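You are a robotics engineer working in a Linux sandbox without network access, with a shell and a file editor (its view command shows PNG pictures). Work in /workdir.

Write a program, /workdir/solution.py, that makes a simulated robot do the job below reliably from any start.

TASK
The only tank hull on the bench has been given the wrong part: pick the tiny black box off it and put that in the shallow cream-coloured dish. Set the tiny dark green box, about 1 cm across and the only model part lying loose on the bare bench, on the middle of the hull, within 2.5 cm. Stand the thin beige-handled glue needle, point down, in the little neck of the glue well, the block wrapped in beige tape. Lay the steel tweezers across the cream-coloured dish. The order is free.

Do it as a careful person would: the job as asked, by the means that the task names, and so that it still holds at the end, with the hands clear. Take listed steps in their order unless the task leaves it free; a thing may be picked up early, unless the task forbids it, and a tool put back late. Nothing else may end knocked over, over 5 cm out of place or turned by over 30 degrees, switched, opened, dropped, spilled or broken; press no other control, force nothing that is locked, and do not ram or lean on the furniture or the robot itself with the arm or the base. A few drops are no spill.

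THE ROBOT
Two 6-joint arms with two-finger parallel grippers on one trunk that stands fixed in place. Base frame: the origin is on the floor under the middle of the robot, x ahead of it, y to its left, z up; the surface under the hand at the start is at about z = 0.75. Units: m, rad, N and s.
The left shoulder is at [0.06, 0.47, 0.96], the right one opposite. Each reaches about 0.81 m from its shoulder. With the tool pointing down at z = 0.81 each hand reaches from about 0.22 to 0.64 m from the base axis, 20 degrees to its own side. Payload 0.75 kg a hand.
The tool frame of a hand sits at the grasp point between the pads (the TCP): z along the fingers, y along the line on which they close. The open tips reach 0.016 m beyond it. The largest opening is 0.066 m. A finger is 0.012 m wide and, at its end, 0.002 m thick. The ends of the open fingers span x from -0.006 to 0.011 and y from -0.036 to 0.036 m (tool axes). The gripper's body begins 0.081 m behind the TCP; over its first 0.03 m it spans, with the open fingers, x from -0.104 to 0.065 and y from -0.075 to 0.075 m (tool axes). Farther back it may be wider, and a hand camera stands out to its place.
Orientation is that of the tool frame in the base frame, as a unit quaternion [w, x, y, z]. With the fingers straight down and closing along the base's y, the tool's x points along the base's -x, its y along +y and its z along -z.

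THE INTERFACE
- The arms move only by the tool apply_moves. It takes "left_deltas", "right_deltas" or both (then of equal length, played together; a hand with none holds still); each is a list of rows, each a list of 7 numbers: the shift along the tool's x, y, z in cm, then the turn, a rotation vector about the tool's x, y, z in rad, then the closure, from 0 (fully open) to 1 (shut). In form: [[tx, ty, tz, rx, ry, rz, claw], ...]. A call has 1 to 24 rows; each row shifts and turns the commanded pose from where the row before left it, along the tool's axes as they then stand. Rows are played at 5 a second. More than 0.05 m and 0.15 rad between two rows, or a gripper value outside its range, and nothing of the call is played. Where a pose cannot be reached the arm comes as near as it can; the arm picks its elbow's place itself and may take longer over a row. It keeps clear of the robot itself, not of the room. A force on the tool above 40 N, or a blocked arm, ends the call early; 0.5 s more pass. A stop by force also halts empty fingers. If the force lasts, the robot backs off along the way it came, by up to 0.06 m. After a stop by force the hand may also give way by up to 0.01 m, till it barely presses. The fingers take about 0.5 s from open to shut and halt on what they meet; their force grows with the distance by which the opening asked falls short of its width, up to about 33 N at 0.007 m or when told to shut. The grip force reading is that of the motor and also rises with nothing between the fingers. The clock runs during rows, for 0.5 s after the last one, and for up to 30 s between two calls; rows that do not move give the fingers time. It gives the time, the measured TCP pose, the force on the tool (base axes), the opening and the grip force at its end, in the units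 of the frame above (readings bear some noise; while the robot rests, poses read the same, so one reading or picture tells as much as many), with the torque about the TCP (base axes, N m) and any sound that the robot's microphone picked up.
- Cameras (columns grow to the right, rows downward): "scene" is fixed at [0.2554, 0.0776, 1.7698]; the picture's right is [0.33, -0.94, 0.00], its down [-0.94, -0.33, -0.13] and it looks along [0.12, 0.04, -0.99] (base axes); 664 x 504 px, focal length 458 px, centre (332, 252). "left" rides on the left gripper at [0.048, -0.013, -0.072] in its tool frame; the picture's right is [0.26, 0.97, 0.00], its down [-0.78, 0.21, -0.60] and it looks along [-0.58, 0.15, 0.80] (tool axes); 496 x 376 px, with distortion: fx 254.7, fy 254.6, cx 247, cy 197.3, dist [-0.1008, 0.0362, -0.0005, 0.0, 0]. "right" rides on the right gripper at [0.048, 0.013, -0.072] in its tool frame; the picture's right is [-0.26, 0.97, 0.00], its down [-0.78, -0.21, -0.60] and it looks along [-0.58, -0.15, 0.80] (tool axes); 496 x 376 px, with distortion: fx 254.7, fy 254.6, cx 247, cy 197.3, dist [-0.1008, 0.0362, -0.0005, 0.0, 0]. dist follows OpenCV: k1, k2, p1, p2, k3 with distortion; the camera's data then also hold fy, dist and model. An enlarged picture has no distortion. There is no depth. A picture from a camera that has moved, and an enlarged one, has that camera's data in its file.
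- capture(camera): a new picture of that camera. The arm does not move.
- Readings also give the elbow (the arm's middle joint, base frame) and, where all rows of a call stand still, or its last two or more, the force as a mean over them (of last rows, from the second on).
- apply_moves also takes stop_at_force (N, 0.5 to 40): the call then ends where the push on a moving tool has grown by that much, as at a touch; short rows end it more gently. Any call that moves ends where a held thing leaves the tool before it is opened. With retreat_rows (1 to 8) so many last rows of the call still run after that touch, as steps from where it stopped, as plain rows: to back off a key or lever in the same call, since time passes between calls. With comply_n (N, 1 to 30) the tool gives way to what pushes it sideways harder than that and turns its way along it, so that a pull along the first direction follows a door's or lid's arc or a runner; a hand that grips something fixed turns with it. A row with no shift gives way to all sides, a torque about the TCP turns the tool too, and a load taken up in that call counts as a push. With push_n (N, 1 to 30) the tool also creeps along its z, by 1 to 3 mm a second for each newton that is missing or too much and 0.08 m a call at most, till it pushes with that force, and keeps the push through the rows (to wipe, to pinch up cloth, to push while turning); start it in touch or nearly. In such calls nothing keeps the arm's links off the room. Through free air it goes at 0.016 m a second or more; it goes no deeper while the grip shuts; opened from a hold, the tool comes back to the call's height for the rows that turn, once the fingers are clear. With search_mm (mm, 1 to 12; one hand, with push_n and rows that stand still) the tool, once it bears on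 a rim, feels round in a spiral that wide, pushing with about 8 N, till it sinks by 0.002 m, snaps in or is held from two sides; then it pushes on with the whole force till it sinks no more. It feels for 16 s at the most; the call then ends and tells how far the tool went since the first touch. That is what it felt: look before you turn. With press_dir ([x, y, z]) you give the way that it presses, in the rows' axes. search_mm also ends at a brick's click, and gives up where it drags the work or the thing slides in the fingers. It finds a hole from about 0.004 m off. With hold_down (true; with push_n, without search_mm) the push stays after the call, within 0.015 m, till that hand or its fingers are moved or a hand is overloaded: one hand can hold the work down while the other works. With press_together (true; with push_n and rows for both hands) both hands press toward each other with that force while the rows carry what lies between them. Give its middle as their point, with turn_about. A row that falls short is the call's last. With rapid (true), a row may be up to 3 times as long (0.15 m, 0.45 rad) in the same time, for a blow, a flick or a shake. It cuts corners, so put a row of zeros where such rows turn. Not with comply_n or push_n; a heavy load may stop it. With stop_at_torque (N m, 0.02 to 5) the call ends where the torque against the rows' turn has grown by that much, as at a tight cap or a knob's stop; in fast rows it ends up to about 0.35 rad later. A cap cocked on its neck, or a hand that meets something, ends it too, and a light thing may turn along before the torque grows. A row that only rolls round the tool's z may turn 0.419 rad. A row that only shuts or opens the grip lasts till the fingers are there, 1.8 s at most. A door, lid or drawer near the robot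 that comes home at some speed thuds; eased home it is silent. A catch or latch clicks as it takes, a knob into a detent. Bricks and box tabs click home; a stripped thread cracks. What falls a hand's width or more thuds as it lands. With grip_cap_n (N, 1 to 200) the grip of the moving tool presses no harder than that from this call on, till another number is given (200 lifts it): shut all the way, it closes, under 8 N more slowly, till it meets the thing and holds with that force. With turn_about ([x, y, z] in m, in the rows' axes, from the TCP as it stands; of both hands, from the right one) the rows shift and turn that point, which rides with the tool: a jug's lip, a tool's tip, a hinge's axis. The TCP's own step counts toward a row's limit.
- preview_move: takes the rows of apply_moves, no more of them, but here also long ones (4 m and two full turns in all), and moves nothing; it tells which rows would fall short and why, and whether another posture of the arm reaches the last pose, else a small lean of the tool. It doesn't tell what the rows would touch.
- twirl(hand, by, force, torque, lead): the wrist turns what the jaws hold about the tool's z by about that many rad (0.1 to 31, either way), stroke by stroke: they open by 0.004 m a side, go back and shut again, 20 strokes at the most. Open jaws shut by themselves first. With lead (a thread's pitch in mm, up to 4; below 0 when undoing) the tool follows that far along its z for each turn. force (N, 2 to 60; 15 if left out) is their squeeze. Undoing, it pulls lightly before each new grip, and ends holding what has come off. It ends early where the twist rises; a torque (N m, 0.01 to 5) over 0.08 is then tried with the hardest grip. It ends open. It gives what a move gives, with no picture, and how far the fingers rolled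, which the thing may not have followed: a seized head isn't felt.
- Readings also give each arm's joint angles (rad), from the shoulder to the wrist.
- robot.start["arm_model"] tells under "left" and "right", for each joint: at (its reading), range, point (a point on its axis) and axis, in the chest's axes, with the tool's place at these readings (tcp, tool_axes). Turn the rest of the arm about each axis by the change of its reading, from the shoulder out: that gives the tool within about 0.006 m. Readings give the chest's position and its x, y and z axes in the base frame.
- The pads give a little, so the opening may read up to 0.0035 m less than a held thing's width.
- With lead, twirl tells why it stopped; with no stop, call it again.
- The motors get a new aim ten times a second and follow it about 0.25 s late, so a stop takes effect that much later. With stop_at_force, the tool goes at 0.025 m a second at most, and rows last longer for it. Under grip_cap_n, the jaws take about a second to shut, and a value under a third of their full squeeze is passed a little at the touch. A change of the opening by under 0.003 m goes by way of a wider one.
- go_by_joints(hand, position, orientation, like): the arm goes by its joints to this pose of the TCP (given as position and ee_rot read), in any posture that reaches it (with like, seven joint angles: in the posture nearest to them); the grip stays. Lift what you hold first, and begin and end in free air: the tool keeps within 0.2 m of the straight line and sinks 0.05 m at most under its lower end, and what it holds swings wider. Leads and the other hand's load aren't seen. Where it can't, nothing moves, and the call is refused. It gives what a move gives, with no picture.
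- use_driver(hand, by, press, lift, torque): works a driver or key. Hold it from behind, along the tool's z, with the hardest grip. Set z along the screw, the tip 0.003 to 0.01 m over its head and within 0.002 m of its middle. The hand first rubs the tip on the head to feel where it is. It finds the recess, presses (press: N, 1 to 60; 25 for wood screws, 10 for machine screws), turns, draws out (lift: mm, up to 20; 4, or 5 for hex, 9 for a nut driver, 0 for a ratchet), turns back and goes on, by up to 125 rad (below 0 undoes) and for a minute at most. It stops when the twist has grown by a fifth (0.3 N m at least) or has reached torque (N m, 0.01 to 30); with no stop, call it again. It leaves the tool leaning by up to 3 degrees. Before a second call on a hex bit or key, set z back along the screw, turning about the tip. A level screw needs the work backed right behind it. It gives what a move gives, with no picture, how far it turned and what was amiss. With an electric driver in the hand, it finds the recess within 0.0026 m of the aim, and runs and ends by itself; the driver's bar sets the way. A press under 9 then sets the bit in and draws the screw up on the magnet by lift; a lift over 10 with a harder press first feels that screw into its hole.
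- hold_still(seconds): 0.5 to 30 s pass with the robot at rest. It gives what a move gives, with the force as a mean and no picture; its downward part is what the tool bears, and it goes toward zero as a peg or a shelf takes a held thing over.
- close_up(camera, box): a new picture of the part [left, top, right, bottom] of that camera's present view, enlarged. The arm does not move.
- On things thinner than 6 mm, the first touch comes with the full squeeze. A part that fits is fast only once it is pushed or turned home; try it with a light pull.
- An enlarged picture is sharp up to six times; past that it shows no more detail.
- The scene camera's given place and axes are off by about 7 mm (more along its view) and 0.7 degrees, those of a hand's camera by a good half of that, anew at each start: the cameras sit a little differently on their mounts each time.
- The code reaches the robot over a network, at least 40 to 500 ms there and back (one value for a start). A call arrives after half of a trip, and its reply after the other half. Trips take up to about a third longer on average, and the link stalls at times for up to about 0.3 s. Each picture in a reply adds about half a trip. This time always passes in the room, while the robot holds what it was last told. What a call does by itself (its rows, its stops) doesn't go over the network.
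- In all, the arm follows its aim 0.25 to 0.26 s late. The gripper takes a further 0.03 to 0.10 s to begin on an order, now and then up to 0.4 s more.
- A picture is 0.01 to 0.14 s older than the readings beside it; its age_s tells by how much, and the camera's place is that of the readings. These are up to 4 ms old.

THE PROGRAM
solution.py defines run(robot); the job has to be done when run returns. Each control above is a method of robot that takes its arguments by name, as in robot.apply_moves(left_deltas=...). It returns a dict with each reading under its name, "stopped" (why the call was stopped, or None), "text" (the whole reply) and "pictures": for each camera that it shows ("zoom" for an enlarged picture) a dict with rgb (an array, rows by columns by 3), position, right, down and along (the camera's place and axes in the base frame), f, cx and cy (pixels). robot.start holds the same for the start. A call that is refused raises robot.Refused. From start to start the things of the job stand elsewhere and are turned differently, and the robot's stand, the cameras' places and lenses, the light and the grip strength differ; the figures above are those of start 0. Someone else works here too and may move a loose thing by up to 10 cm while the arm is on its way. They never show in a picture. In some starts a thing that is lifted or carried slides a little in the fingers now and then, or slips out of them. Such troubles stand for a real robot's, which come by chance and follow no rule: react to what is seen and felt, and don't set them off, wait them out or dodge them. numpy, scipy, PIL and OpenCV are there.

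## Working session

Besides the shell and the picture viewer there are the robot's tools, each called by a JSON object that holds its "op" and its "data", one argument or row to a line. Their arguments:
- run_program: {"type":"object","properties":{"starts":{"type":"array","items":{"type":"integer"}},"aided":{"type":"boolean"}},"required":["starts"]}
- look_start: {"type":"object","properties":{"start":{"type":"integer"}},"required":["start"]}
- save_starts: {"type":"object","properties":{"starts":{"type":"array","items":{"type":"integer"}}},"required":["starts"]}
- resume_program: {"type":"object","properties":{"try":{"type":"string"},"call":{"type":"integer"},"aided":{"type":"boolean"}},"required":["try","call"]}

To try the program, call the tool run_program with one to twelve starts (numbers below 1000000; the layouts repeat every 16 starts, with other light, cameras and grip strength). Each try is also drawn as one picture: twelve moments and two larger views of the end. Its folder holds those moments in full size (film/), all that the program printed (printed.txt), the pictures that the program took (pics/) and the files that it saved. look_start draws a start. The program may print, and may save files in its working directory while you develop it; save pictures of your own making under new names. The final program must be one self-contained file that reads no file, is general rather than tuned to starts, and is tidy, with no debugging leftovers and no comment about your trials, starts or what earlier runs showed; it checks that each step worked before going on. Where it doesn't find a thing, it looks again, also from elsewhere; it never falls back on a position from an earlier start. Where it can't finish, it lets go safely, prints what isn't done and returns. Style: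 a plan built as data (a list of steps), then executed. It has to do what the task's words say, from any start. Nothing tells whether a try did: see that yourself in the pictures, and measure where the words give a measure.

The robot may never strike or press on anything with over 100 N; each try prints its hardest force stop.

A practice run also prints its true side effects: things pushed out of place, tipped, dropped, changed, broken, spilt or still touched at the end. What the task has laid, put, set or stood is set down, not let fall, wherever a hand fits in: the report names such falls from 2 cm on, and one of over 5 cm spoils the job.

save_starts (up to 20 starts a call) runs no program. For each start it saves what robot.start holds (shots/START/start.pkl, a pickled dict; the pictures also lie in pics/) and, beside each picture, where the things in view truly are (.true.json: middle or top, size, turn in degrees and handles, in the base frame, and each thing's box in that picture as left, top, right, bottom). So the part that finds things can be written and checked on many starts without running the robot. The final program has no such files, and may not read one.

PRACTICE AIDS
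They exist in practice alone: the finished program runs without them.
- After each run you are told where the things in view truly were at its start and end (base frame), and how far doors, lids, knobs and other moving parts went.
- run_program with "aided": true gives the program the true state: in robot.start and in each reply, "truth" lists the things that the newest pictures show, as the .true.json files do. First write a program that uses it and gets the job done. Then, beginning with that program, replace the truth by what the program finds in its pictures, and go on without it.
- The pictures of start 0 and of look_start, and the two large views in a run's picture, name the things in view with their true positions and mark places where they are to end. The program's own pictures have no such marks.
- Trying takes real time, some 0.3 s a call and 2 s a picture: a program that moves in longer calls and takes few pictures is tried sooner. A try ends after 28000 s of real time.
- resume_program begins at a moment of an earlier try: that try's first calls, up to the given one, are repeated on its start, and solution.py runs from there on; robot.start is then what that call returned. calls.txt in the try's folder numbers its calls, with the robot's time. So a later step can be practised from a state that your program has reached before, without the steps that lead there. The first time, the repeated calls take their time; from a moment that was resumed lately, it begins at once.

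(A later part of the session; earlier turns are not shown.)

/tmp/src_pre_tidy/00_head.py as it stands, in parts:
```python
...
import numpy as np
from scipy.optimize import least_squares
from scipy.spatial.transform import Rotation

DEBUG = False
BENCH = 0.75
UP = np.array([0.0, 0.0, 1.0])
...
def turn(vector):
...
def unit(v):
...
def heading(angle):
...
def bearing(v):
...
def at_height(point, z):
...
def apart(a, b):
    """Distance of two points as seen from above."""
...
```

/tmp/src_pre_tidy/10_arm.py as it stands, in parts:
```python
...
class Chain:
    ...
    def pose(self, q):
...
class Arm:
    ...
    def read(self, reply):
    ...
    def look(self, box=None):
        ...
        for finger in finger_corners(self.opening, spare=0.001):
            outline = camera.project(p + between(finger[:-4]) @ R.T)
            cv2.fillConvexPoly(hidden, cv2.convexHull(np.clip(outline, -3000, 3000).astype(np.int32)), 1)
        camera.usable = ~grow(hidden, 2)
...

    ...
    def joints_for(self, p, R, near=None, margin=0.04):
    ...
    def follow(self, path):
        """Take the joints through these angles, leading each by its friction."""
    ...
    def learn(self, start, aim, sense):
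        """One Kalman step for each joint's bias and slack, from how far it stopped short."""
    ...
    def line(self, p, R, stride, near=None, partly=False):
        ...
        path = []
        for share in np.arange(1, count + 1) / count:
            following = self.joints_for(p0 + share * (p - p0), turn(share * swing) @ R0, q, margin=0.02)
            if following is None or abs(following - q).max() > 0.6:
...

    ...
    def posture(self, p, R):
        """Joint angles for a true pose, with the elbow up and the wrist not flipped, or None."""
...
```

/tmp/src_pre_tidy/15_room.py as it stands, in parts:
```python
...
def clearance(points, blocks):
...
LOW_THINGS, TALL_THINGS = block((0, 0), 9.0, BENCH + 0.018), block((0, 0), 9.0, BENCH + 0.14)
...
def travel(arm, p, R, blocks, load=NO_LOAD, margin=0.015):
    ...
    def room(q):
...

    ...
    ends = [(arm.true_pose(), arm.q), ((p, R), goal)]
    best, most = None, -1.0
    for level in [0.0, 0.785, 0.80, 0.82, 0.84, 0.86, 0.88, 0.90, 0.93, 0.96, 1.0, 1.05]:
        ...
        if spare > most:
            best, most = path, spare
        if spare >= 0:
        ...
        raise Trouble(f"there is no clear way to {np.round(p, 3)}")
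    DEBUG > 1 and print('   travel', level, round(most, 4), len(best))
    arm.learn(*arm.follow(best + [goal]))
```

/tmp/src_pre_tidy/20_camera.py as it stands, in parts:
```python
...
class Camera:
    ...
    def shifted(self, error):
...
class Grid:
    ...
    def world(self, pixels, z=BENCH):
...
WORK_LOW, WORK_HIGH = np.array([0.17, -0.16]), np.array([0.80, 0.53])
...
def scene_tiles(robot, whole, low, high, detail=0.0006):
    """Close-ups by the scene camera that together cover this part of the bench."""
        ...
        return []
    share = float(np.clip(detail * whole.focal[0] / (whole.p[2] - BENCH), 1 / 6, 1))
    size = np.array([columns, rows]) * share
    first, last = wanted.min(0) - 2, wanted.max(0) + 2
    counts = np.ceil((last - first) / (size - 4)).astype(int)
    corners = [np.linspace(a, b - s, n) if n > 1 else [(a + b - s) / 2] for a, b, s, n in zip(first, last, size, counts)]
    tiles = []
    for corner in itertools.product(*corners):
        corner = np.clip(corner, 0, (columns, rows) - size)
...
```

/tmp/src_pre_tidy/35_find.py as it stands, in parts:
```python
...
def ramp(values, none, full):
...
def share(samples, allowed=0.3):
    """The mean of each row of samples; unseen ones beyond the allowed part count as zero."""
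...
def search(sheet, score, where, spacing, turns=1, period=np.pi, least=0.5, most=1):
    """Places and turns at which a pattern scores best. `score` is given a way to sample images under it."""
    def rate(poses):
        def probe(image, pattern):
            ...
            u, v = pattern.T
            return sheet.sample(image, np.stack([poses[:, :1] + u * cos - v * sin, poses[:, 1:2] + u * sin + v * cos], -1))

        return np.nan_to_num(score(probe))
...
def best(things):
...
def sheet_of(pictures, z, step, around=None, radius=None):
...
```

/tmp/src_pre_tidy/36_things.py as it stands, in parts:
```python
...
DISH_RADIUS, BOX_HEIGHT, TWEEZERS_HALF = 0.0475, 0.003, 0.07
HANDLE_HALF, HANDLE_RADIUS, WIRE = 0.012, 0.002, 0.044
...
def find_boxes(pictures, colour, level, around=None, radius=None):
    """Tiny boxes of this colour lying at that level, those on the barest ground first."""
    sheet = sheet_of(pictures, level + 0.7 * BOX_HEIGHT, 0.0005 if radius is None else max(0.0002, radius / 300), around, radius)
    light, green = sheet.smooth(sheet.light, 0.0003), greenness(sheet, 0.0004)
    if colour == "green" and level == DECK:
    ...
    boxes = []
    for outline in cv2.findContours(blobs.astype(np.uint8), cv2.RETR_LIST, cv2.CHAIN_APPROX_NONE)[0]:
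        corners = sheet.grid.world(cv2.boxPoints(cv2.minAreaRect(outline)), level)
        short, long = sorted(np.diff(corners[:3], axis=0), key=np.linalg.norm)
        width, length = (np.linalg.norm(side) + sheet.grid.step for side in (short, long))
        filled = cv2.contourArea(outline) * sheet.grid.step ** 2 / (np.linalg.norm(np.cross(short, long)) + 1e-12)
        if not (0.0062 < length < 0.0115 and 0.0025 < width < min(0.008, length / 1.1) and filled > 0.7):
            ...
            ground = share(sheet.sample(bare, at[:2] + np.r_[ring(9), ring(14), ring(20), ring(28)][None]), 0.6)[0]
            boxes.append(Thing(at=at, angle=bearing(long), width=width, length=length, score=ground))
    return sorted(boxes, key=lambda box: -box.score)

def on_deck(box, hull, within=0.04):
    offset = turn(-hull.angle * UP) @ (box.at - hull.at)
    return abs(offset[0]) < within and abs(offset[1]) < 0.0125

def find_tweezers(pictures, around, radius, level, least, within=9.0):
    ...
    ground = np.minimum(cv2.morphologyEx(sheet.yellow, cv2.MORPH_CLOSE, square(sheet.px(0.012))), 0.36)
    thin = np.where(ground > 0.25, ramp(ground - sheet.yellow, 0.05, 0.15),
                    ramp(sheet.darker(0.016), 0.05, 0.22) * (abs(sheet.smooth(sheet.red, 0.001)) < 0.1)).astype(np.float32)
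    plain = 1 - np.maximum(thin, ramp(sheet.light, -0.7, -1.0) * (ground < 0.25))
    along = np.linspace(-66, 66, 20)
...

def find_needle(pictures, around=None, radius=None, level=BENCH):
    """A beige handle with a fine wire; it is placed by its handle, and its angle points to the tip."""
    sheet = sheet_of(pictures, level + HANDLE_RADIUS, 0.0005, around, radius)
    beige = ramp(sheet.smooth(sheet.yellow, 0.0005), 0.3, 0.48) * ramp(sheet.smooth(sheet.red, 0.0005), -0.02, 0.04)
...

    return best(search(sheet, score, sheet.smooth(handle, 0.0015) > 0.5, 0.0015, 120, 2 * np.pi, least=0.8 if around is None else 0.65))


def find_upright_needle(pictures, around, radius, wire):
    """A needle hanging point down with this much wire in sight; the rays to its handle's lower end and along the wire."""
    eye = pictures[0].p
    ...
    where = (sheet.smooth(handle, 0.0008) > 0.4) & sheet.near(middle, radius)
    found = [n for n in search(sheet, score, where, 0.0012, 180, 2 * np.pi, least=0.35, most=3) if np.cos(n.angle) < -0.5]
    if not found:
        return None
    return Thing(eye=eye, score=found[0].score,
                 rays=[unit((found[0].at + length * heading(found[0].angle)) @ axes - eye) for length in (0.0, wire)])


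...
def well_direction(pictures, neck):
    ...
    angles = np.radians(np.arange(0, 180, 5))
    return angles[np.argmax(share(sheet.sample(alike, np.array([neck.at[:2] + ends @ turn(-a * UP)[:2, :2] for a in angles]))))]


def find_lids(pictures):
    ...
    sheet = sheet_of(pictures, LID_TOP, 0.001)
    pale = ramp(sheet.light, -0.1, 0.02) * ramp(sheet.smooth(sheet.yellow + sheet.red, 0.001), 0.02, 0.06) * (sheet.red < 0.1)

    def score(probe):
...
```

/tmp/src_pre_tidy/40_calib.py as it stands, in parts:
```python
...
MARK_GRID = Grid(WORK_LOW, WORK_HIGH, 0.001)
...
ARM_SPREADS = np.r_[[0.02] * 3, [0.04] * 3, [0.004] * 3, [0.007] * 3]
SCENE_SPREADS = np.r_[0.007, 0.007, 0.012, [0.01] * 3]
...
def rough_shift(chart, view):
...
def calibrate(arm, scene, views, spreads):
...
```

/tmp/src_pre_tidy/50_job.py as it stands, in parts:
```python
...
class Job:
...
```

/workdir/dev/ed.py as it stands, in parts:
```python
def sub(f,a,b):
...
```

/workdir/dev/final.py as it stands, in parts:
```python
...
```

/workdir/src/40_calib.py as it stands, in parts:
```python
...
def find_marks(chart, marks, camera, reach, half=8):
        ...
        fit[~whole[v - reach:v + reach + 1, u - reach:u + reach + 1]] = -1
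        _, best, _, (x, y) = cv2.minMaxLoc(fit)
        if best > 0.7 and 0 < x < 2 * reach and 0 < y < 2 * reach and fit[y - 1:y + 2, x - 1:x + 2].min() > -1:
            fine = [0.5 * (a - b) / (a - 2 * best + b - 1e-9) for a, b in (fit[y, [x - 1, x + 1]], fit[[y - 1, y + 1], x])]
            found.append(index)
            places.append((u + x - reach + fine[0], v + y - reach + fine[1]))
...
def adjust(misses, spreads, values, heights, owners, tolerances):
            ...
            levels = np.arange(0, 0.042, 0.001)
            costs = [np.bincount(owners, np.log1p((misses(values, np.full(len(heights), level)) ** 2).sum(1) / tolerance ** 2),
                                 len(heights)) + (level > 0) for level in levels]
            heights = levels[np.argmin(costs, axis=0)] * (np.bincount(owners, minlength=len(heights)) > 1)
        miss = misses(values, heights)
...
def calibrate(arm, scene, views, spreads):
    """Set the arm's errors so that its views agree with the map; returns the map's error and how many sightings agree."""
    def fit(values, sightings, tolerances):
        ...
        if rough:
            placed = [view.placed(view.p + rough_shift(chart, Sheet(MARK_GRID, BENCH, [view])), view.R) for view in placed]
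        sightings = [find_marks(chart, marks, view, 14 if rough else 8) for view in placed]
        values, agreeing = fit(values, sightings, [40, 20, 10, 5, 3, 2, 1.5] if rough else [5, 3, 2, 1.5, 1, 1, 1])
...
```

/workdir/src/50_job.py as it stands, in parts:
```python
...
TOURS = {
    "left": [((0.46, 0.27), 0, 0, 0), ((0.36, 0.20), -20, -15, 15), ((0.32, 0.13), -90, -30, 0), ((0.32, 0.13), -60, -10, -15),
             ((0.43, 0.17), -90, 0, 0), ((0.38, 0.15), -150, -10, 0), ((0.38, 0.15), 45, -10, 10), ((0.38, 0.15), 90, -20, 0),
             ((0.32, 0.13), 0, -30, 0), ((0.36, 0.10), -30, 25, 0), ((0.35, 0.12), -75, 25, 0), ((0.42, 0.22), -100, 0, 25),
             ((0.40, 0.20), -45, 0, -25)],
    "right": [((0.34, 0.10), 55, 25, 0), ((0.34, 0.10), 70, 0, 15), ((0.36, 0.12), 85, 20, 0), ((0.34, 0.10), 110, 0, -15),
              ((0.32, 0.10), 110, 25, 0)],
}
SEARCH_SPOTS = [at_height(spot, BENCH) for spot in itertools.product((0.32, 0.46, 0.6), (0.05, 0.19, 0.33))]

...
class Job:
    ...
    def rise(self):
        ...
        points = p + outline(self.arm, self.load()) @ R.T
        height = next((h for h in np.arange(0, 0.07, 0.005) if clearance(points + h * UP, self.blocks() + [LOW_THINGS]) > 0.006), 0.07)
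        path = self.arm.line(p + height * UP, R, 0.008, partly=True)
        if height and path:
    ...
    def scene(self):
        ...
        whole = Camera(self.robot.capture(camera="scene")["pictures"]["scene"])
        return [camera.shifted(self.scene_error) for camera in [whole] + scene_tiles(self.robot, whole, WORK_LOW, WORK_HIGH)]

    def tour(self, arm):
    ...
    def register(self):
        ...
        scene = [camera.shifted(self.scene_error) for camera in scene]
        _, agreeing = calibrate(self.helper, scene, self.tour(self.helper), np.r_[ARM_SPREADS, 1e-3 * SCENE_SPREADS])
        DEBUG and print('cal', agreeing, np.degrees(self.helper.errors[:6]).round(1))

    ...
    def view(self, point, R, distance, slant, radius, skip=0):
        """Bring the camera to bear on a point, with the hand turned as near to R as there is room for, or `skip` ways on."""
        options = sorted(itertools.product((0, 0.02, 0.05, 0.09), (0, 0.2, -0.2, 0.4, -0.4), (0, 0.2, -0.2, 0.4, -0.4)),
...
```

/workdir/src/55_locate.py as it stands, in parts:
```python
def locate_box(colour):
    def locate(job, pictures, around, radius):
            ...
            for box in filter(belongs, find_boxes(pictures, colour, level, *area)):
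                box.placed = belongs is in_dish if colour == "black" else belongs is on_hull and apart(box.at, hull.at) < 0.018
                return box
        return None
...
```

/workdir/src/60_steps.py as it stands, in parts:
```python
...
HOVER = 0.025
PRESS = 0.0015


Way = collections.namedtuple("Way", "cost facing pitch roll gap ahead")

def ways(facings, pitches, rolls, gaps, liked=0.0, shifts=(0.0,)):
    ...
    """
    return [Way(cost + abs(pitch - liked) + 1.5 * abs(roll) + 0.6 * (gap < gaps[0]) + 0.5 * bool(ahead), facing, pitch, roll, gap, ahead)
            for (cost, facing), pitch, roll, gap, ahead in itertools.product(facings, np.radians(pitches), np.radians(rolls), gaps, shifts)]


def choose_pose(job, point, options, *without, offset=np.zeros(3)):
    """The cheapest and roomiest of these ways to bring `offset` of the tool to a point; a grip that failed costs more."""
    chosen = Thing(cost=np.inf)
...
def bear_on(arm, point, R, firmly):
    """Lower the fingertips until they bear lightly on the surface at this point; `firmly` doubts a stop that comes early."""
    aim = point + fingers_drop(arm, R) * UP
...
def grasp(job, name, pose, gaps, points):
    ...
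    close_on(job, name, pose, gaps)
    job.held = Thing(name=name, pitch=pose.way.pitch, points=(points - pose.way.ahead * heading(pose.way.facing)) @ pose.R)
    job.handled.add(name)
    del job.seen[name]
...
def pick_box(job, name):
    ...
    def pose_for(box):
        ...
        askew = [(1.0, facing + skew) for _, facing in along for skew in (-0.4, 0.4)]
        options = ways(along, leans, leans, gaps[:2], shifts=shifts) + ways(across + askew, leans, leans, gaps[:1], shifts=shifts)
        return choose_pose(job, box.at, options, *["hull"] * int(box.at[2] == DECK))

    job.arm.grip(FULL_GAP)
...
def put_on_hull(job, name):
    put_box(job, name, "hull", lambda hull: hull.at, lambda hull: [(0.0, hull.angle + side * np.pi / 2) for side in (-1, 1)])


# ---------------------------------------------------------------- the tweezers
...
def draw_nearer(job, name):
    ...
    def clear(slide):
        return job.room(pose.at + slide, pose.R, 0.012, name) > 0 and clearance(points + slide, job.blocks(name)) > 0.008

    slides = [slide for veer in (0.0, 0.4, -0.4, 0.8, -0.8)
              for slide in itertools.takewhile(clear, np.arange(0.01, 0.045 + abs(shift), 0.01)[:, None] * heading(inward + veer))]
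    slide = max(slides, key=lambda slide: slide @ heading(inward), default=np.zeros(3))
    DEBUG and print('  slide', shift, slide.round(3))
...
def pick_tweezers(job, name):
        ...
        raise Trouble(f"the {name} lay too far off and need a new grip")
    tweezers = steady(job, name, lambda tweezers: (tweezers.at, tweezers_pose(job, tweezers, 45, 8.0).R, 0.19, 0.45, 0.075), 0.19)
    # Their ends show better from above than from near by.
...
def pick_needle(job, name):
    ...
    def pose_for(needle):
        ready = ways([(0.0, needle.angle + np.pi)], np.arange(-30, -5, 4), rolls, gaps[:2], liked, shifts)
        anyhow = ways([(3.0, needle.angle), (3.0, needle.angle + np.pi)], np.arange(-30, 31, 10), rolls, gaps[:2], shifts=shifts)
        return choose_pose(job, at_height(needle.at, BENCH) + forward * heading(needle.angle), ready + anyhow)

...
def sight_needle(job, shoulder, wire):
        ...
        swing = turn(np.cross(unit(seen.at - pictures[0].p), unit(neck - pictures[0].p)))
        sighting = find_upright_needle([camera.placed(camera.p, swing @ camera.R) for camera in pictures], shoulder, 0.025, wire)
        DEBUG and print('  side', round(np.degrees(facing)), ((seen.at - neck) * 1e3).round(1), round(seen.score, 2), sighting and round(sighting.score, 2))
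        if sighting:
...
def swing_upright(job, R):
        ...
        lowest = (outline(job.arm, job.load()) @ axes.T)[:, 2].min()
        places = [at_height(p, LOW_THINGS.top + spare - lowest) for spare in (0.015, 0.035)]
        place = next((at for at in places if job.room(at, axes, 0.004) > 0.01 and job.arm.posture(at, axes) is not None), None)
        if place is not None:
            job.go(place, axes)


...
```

```bash
cd /workdir/dev; cat > tidy1.py <<'EOF'
from ed import sub
sub('20_camera.py', """    corners = [np.linspace(a, b - s, n) if n > 1 else [(a + b - s) / 2] for a, b, s, n in zip(first, last, size, counts)]
""", """    corners = [np.linspace(a, b - s, n) if n > 1 else [(a + b - s) / 2]
               for a, b, s, n in zip(first, last, size, counts)]
""")
sub('20_camera.py', """    share = float(np.clip(detail * whole.focal[0] / (whole.p[2] - BENCH), 1 / 6, 1))
    size = np.array([columns, rows]) * share
""", """    size = np.array([columns, rows]) * float(np.clip(detail * whole.focal[0] / (whole.p[2] - BENCH), 1 / 6, 1))
""")
sub('10_arm.py', """        for share in np.arange(1, count + 1) / count:
            following = self.joints_for(p0 + share * (p - p0), turn(share * swing) @ R0, q, margin=0.02)""",
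"""        for part in np.arange(1, count + 1) / count:
            following = self.joints_for(p0 + part * (p - p0), turn(part * swing) @ R0, q, margin=0.02)""")
sub('15_room.py', """    best, most = None, -1.0""", """    route, most = None, -1.0""")
sub('15_room.py', """            best, most = path, spare""", """            route, most = path, spare""")
sub('15_room.py', """len(best))
    arm.learn(*arm.follow(best + [goal]))""", """len(route))
    arm.learn(*arm.follow(route + [goal]))""")
sub('35_find.py', """            return sheet.sample(image, np.stack([poses[:, :1] + u * cos - v * sin, poses[:, 1:2] + u * sin + v * cos], -1))
""", """            x, y = poses[:, :1] + u * cos - v * sin, poses[:, 1:2] + u * sin + v * cos
            return sheet.sample(image, np.stack([x, y], -1))
""")
sub('36_things.py', """    sheet = sheet_of(pictures, level + 0.7 * BOX_HEIGHT, 0.0005 if radius is None else max(0.0002, radius / 300), around, radius)
""", """    step = 0.0005 if radius is None else max(0.0002, radius / 300)
    sheet = sheet_of(pictures, level + 0.7 * BOX_HEIGHT, step, around, radius)
""")
sub('36_things.py', """    for outline in cv2.findContours(blobs.astype(np.uint8), cv2.RETR_LIST, cv2.CHAIN_APPROX_NONE)[0]:
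        corners = sheet.grid.world(cv2.boxPoints(cv2.minAreaRect(outline)), level)""",
"""    for contour in cv2.findContours(blobs.astype(np.uint8), cv2.RETR_LIST, cv2.CHAIN_APPROX_NONE)[0]:
        corners = sheet.grid.world(cv2.boxPoints(cv2.minAreaRect(contour)), level)""")
sub('36_things.py', "cv2.contourArea(outline)", "cv2.contourArea(contour)")
sub('36_things.py', "Thing(at=at, angle=bearing(long), width=width, length=length, score=ground)", "Thing(at=at, angle=bearing(long), score=ground)")
sub('36_things.py', """    thin = np.where(ground > 0.25, ramp(ground - sheet.yellow, 0.05, 0.15),
                    ramp(sheet.darker(0.016), 0.05, 0.22) * (abs(sheet.smooth(sheet.red, 0.001)) < 0.1)).astype(np.float32)
""", """    on_bench = ramp(sheet.darker(0.016), 0.05, 0.22) * (abs(sheet.smooth(sheet.red, 0.001)) < 0.1)
    thin = np.where(ground > 0.25, ramp(ground - sheet.yellow, 0.05, 0.15), on_bench).astype(np.float32)
""")
sub('36_things.py', """    return best(search(sheet, score, sheet.smooth(handle, 0.0015) > 0.5, 0.0015, 120, 2 * np.pi, least=0.8 if around is None else 0.65))
""", """    least = 0.8 if around is None else 0.65
    return best(search(sheet, score, sheet.smooth(handle, 0.0015) > 0.5, 0.0015, 120, 2 * np.pi, least=least))
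""")
sub('36_things.py', '''"""A needle hanging point down with this much wire in sight; the rays to its handle's lower end and along the wire."""''',
 '''"""A needle hanging point down with this much wire in sight: the rays to both ends of that stretch of wire."""''')
sub('36_things.py', """    found = [n for n in search(sheet, score, where, 0.0012, 180, 2 * np.pi, least=0.35, most=3) if np.cos(n.angle) < -0.5]
    if not found:
        return None
    return Thing(eye=eye, score=found[0].score,
                 rays=[unit((found[0].at + length * heading(found[0].angle)) @ axes - eye) for length in (0.0, wire)])
""", """    found = search(sheet, score, where, 0.0012, 180, 2 * np.pi, least=0.35, most=3)
    needle = best([thing for thing in found if np.cos(thing.angle) < -0.5])
    if needle:
        needle.eye = eye
        needle.rays = [unit((needle.at + length * heading(needle.angle)) @ axes - eye) for length in (0.0, wire)]
    return needle
""")
sub('36_things.py', """    return angles[np.argmax(share(sheet.sample(alike, np.array([neck.at[:2] + ends @ turn(-a * UP)[:2, :2] for a in angles]))))]
""", """    turned = np.array([neck.at[:2] + ends @ turn(-angle * UP)[:2, :2] for angle in angles])
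    return angles[np.argmax(share(sheet.sample(alike, turned)))]
""")
sub('36_things.py', """    pale = ramp(sheet.light, -0.1, 0.02) * ramp(sheet.smooth(sheet.yellow + sheet.red, 0.001), 0.02, 0.06) * (sheet.red < 0.1)
""", """    warm = ramp(sheet.smooth(sheet.yellow + sheet.red, 0.001), 0.02, 0.06)
    pale = ramp(sheet.light, -0.1, 0.02) * warm * (sheet.red < 0.1)
""")
sub('36_things.py', """def find_needle(pictures, around=None, radius=None, level=BENCH):""", """def find_needle(pictures, around=None, radius=None):""")
sub('36_things.py', """sheet_of(pictures, level + HANDLE_RADIUS""", """sheet_of(pictures, BENCH + HANDLE_RADIUS""")
sub('36_things.py', """def on_deck(box, hull, within=0.04):""", """def on_deck(box, hull):""")
sub('36_things.py', """abs(offset[0]) < within and""", """abs(offset[0]) < 0.04 and""")
sub('40_calib.py', """        _, best, _, (x, y) = cv2.minMaxLoc(fit)
        if best > 0.7 and 0 < x < 2 * reach and 0 < y < 2 * reach and fit[y - 1:y + 2, x - 1:x + 2].min() > -1:
            fine = [0.5 * (a - b) / (a - 2 * best + b - 1e-9) for a, b in (fit[y, [x - 1, x + 1]], fit[[y - 1, y + 1], x])]
""", """        _, peak, _, (x, y) = cv2.minMaxLoc(fit)
        if peak > 0.7 and 0 < x < 2 * reach and 0 < y < 2 * reach and fit[y - 1:y + 2, x - 1:x + 2].min() > -1:
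            flanks = fit[y, [x - 1, x + 1]], fit[[y - 1, y + 1], x]
            fine = [0.5 * (a - b) / (a - 2 * peak + b - 1e-9) for a, b in flanks]
""")
sub('40_calib.py', """            costs = [np.bincount(owners, np.log1p((misses(values, np.full(len(heights), level)) ** 2).sum(1) / tolerance ** 2),
                                 len(heights)) + (level > 0) for level in levels]
""", """            squares = [(misses(values, np.full(len(heights), level)) ** 2).sum(1) for level in levels]
            costs = [np.bincount(owners, np.log1p(squared / tolerance ** 2), len(heights)) + (level > 0)
                     for squared, level in zip(squares, levels)]
""")
sub('40_calib.py', '''"""Set the arm's errors so that its views agree with the map; returns the map's error and how many sightings agree."""''',
 '''"""Set the arm's errors so that its views fit the map; returns the map's error and how many sightings agree."""''')
sub('40_calib.py', """            placed = [view.placed(view.p + rough_shift(chart, Sheet(MARK_GRID, BENCH, [view])), view.R) for view in placed]
""", """            shifts = [rough_shift(chart, Sheet(MARK_GRID, BENCH, [view])) for view in placed]
            placed = [view.placed(view.p + shift, view.R) for view, shift in zip(placed, shifts)]
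""")
sub('50_job.py', """    "left": [((0.46, 0.27), 0, 0, 0), ((0.36, 0.20), -20, -15, 15), ((0.32, 0.13), -90, -30, 0), ((0.32, 0.13), -60, -10, -15),
             ((0.43, 0.17), -90, 0, 0), ((0.38, 0.15), -150, -10, 0), ((0.38, 0.15), 45, -10, 10), ((0.38, 0.15), 90, -20, 0),
             ((0.32, 0.13), 0, -30, 0), ((0.36, 0.10), -30, 25, 0), ((0.35, 0.12), -75, 25, 0), ((0.42, 0.22), -100, 0, 25),
             ((0.40, 0.20), -45, 0, -25)],
    "right": [((0.34, 0.10), 55, 25, 0), ((0.34, 0.10), 70, 0, 15), ((0.36, 0.12), 85, 20, 0), ((0.34, 0.10), 110, 0, -15),
              ((0.32, 0.10), 110, 25, 0)],
""", """    "left": [((0.46, 0.27), 0, 0, 0), ((0.36, 0.20), -20, -15, 15), ((0.32, 0.13), -90, -30, 0),
             ((0.32, 0.13), -60, -10, -15), ((0.43, 0.17), -90, 0, 0), ((0.38, 0.15), -150, -10, 0),
             ((0.38, 0.15), 45, -10, 10), ((0.38, 0.15), 90, -20, 0), ((0.32, 0.13), 0, -30, 0),
             ((0.36, 0.10), -30, 25, 0), ((0.35, 0.12), -75, 25, 0), ((0.42, 0.22), -100, 0, 25),
             ((0.40, 0.20), -45, 0, -25)],
    "right": [((0.34, 0.10), 55, 25, 0), ((0.34, 0.10), 70, 0, 15), ((0.36, 0.12), 85, 20, 0),
              ((0.34, 0.10), 110, 0, -15), ((0.32, 0.10), 110, 25, 0)],
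""")
sub('50_job.py', """        height = next((h for h in np.arange(0, 0.07, 0.005) if clearance(points + h * UP, self.blocks() + [LOW_THINGS]) > 0.006), 0.07)
""", """        blocks = self.blocks() + [LOW_THINGS]
        height = next((h for h in np.arange(0, 0.07, 0.005) if clearance(points + h * UP, blocks) > 0.006), 0.07)
""")
sub('50_job.py', """        return [camera.shifted(self.scene_error) for camera in [whole] + scene_tiles(self.robot, whole, WORK_LOW, WORK_HIGH)]
""", """        tiles = scene_tiles(self.robot, whole, WORK_LOW, WORK_HIGH)
        return [camera.shifted(self.scene_error) for camera in [whole, *tiles]]
""")
sub('50_job.py', '''"""Bring the camera to bear on a point, with the hand turned as near to R as there is room for, or `skip` ways on."""''',
 '''"""Look at a point with the hand turned as near to R as there is room for, passing over `skip` such ways."""''')
sub('50_job.py', """        _, agreeing = calibrate(self.helper, scene, self.tour(self.helper), np.r_[ARM_SPREADS, 1e-3 * SCENE_SPREADS])
        DEBUG and print('cal', agreeing, np""", """        calibrate(self.helper, scene, self.tour(self.helper), np.r_[ARM_SPREADS, 1e-3 * SCENE_SPREADS])
        DEBUG and print('cal', np""")
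sub('55_locate.py', """                box.placed = belongs is in_dish if colour == "black" else belongs is on_hull and apart(box.at, hull.at) < 0.018
""", """                if colour == "black":
                    box.placed = belongs is in_dish
                else:
                    box.placed = belongs is on_hull and apart(box.at, hull.at) < 0.018
""")
sub('60_steps.py', """PRESS = 0.0015


Way =""", """PRESS = 0.0015
Way =""")
sub('60_steps.py', """    return [Way(cost + abs(pitch - liked) + 1.5 * abs(roll) + 0.6 * (gap < gaps[0]) + 0.5 * bool(ahead), facing, pitch, roll, gap, ahead)
            for (cost, facing), pitch, roll, gap, ahead in itertools.product(facings, np.radians(pitches), np.radians(rolls), gaps, shifts)]
""", """    choices = itertools.product(facings, np.radians(pitches), np.radians(rolls), gaps, shifts)
    return [Way(cost + abs(pitch - liked) + 1.5 * abs(roll) + 0.6 * (gap < gaps[0]) + 0.5 * bool(ahead),
                facing, pitch, roll, gap, ahead) for (cost, facing), pitch, roll, gap, ahead in choices]
""")
sub('60_steps.py', '''"""The cheapest and roomiest of these ways to bring `offset` of the tool to a point; a grip that failed costs more."""''',
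'''"""The cheapest and roomiest of these ways to bring the tool's `offset` to a point; failed grips cost more."""''')
sub('60_steps.py', '''"""Lower the fingertips until they bear lightly on the surface at this point; `firmly` doubts a stop that comes early."""''',
'''"""Lower the fingertips until they bear lightly on the surface here; `firmly` doubts a stop that comes early."""''')
sub('60_steps.py', """    job.held = Thing(name=name, pitch=pose.way.pitch, points=(points - pose.way.ahead * heading(pose.way.facing)) @ pose.R)
""", """    in_hand = (points - pose.way.ahead * heading(pose.way.facing)) @ pose.R
    job.held = Thing(name=name, pitch=pose.way.pitch, points=in_hand)
""")
sub('60_steps.py', """        options = ways(along, leans, leans, gaps[:2], shifts=shifts) + ways(across + askew, leans, leans, gaps[:1], shifts=shifts)
""", """        options = ways(along, leans, leans, gaps[:2], shifts=shifts)
        options += ways(across + askew, leans, leans, gaps[:1], shifts=shifts)
""")
sub('60_steps.py', """    put_box(job, name, "hull", lambda hull: hull.at, lambda hull: [(0.0, hull.angle + side * np.pi / 2) for side in (-1, 1)])
""", """    put_box(job, name, "hull", lambda hull: hull.at,
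            lambda hull: [(0.0, hull.angle + side * np.pi / 2) for side in (-1, 1)])
""")
sub('60_steps.py', """        return job.room(pose.at + slide, pose.R, 0.012, name) > 0 and clearance(points + slide, job.blocks(name)) > 0.008

    slides = [slide for veer in (0.0, 0.4, -0.4, 0.8, -0.8)
              for slide in itertools.takewhile(clear, np.arange(0.01, 0.045 + abs(shift), 0.01)[:, None] * heading(inward + veer))]
""", """        return (job.room(pose.at + slide, pose.R, 0.012, name) > 0
                and clearance(points + slide, job.blocks(name)) > 0.008)

    lengths = np.arange(0.01, 0.045 + abs(shift), 0.01)[:, None]
    slides = [slide for veer in (0.0, 0.4, -0.4, 0.8, -0.8)
              for slide in itertools.takewhile(clear, lengths * heading(inward + veer))]
""")
sub('60_steps.py', """steady(job, name, lambda tweezers: (tweezers.at, tweezers_pose(job, tweezers, 45, 8.0).R, 0.19, 0.45, 0.075), 0.19)""",
 """steady(job, name, lambda t: (t.at, tweezers_pose(job, t, 45, 8.0).R, 0.19, 0.45, 0.075), 0.19)""")
sub('60_steps.py', """        anyhow = ways([(3.0, needle.angle), (3.0, needle.angle + np.pi)], np.arange(-30, 31, 10), rolls, gaps[:2], shifts=shifts)
""", """        either_end = [(3.0, needle.angle), (3.0, needle.angle + np.pi)]
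        anyhow = ways(either_end, np.arange(-30, 31, 10), rolls, gaps[:2], shifts=shifts)
""")
sub('60_steps.py', """        sighting = find_upright_needle([camera.placed(camera.p, swing @ camera.R) for camera in pictures], shoulder, 0.025, wire)
""", """        pictures = [camera.placed(camera.p, swing @ camera.R) for camera in pictures]
        sighting = find_upright_needle(pictures, shoulder, 0.025, wire)
""")
sub('60_steps.py', """        places = [at_height(p, LOW_THINGS.top + spare - lowest) for spare in (0.015, 0.035)]
        place = next((at for at in places if job.room(at, axes, 0.004) > 0.01 and job.arm.posture(at, axes) is not None), None)
        if place is not None:
            job.go(place, axes)
""", """        for spare in (0.015, 0.035):
            place = at_height(p, LOW_THINGS.top + spare - lowest)
            if job.room(place, axes, 0.004) > 0.01 and job.arm.posture(place, axes) is not None:
                job.go(place, axes)
                break
""")
sub('00_head.py', "from scipy.optimize import least_squares\n", "")
EOF
grep -n least_squares ../src/*; grep -n "\.width\|\.length" ../src/*; python3 tidy1.py; python3 final.py; cd ..; awk 'length > 120 {print FNR": "$0}' solution.py; cat > dev/lint.py <<'EOF'
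import ast, collections, builtins, symtable
src=open('/workdir/solution.py').read(); tree=ast.parse(src)
loads=collections.Counter(n.id for n in ast.walk(tree) if isinstance(n,ast.Name) and isinstance(n.ctx,ast.Load))
attrs=collections.Counter(n.attr for n in ast.walk(tree) if isinstance(n,ast.Attribute) and isinstance(n.ctx,ast.Load))
top=set()
for n in tree.body:
    if isinstance(n,(ast.FunctionDef,ast.ClassDef)): top.add(n.name)
    elif isinstance(n,ast.Assign):
        for t in n.targets: top|={m.id for m in ast.walk(t) if isinstance(m,ast.Name)}
    elif isinstance(n,(ast.Import,ast.ImportFrom)): top|={(a.asname or a.name) for a in n.names}
print('unused top', [t for t in top if not loads[t]])
for c in tree.body:
    if isinstance(c,ast.ClassDef):
        print(c.name,'unused methods',[f.name for f in c.body if isinstance(f,ast.FunctionDef) and not attrs[f.name] and f.name!='__init__'])
print('attrs never read',{n.attr for n in ast.walk(tree) if isinstance(n,ast.Attribute) and isinstance(n.ctx,ast.Store) and not attrs[n.attr]})
for f in ast.walk(tree):
    if isinstance(f,ast.FunctionDef):
        st={n.id for n in ast.walk(f) if isinstance(n,ast.Name) and isinstance(n.ctx,ast.Store)}|{a.arg for a in f.args.args}
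        ld={n.id for n in ast.walk(f) if isinstance(n,ast.Name) and isinstance(n.ctx,ast.Load)}
        if st-ld-{'_','self'}: print(f.name,'unused',st-ld-{'_','self'})
        if st&top: print(f.name,'shadows',st&top)
def walk(t):
    for s in t.get_symbols():
        if s.is_global() and s.get_name() not in top and not hasattr(builtins,s.get_name()): print('undefined',t.get_name(),s.get_name())
    for c in t.get_children(): walk(c)
walk(symtable.symtable(src,'s','exec'))
EOF
python3 dev/lint.py
```

```text
../src/00_head.py:15:from scipy.optimize import least_squares
unused top ['run']
Trouble unused methods []
Chain unused methods []
Arm unused methods []
Camera unused methods []
Grid unused methods []
Sheet unused methods []
Job unused methods []
attrs never read set()
locate_needle unused {'job'}
locate_dish unused {'job'}
locate_well unused {'job'}
lay_tweezers unused {'name'}
look shadows {'outline'}
undefined top box
undefined top spot
```

```bash
cd /workdir/dev; python3 - <<'EOF'
from ed import sub
sub('10_arm.py', """            outline = camera.project(p + between(finger[:-4]) @ R.T)
            cv2.fillConvexPoly(hidden, cv2.convexHull(np.clip(outline, -3000, 3000).astype(np.int32)), 1)""",
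"""            pixels = camera.project(p + between(finger[:-4]) @ R.T)
            cv2.fillConvexPoly(hidden, cv2.convexHull(np.clip(pixels, -3000, 3000).astype(np.int32)), 1)""")
EOF
export OMP_NUM_THREADS=1; head -20 plan.py; python3 final.py; python3 plan.py 2>&1 | tail -30; grep -c DEBUG ../solution.py; wc -l ../solution.py
```

```text
from lib import *
import solution as S
S.DEBUG=0
def test(s):
    D=data(s);job=Job(Thing(start=D.st,Refused=KeyError));job.arm.errors=D.L.errors;out=[]
    f=f'/tmp/seen{s}.pkl'
    job.map=D.tiles
    if os.path.exists(f):job.lids,job.seen=pickle.load(open(f,'rb'))
    else:
        job.lids=find_lids(D.tiles)
        for n in FINDERS:job.update(n,D.tiles)
        pickle.dump((job.lids,job.seen),open(f,'wb'))
    def follow(self,path,**o):
        q0=self.q;self.q=np.array(path[-1]);self.top=max(getattr(self,'top',0),max(self.true_pose(q)[0][2] for q in path));return q0,self.q,np.zeros(6)
    def grip(self,gap,**o):self.gap=gap;self.opening=max(gap,.004);self.squeeze=10
    Arm.follow=follow;Arm.push=lambda *a:None;Arm.grip=grip;Arm.examine=lambda *a:None
    old=S.choose_pose
    def ca(*a,**k):
        r=old(*a,**k);ca.last=r;return r
    S.choose_pose=ca
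0 90/0/0(0.1) -15/0/0(0.0) top55 | -45/0/0(0.0) -90/0/0(0.0) top55 | 331/35/0(0.8) 0/35/0(0.7) top54 | 270/-22/0(0.1) -45/68/0(0.0) top109 |
1 -90/0/0(0.1) -15/0/0(0.0) top56 | -27/0/0(0.0) -89/0/0(0.0) top56 | 22/25/-10(1.2) 0/25/0(0.5) top57 | 270/-22/0(0.1) -45/68/0(0.0) top110 |
2 90/0/0(0.1) -45/0/0(0.0) top55 | -45/0/0(0.0) 90/0/0(0.1) top55 | 332/25/-10(0.9) 0/25/0(0.5) top56 | 270/-10/8(0.4) -45/80/0(0.8) top110 |
3 -92/0/0(0.0) -15/0/0(0.0) top55 | 23/0/0(0.1) -89/0/0(0.0) top55 | 324/35/0(0.8) -75/35/0(0.7) top54 | 270/-22/0(0.1) -45/68/0(0.0) top109 |
4 90/0/0(0.1) -15/0/0(0.0) top55 | -39/0/0(0.0) -90/0/0(0.1) top55 | 308/30/0(1.4) -45/30/0(0.6) top55 | 270/-22/0(0.1) -45/68/0(0.0) top109 |
5 93/0/0(0.1) -15/0/0(0.0) top56 | -74/0/0(0.0) 91/0/0(0.1) top56 | 176/-20/0(0.5) -105/-20/0(0.4) top70 | 270/-22/0(0.1) -45/68/0(0.0) top110 |
6 -94/0/0(0.0) -15/0/0(0.0) top56 | -53/0/0(0.0) -90/0/0(0.0) top56 | 363/35/0(1.2) -60/35/0(0.7) top90 | 269/-22/0(0.1) -45/68/0(0.0) top110 |
7 -90/0/0(0.0) -15/16/0(0.3) top57 | -104/0/0(0.1) -90/0/0(0.0) top55 | 329/35/0(0.9) -30/35/0(0.6) top54 | 270/-22/0(0.1) -45/68/0(0.0) top109 |
8 90/0/0(0.1) -15/16/0(0.3) top57 | 14/0/0(0.1) 90/0/0(0.1) top55 | TROUBLE the tweezers lay too far off and need a new grip 270/-22/0(0.1) -45/68/0(0.0) top109 |
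9 90/0/0(0.1) -15/0/0(0.0) top56 | -8/0/0(0.0) 90/0/0(0.1) top56 | TROUBLE the tweezers lay too far off and need a new grip 270/-22/0(0.1) -45/68/0(0.0) top109 |
10 -90/0/0(0.1) -15/0/0(0.0) top55 | -72/0/0(0.0) -90/0/0(0.0) top55 | 217/-25/10(1.1) -15/-25/0(0.4) top70 | 270/-22/0(0.1) -45/68/0(0.0) top109 |
11 90/0/0(0.1) -15/8/0(0.1) top57 | 37/0/0(0.1) 90/0/0(0.1) top55 | 84/-15/-10(0.6) -105/-15/0(0.3) top70 | 270/-22/0(0.1) -45/68/0(0.0) top110 |
12 90/0/0(0.1) -15/0/0(0.0) top55 | 360/0/0(0.0) 89/0/0(0.1) top55 | 536/0/-10(0.8) -15/0/0(0.0) top69 | 270/-22/0(0.1) -45/68/0(0.0) top109 |
13 -90/0/0(0.0) -15/0/0(0.0) top55 | -45/0/0(0.0) -89/0/0(0.0) top55 | 322/35/-5(1.4) -60/35/0(0.7) top54 | 270/-22/0(0.1) -45/68/0(0.0) top109 |
14 90/0/0(0.1) -15/0/0(0.0) top55 | -67/0/0(0.0) 90/0/0(0.1) top55 | 347/25/0(0.5) 15/25/0(0.5) top56 | 270/-22/0(0.1) -45/68/0(0.0) top110 |
15 90/0/0(0.1) -15/0/0(0.0) top55 | -74/0/0(0.0) 90/0/0(0.1) top55 | 302/25/0(0.5) 0/25/0(0.5) top56 | 270/-22/0(0.1) -45/68/0(0.0) top110 |
0
1740 ../solution.py
```

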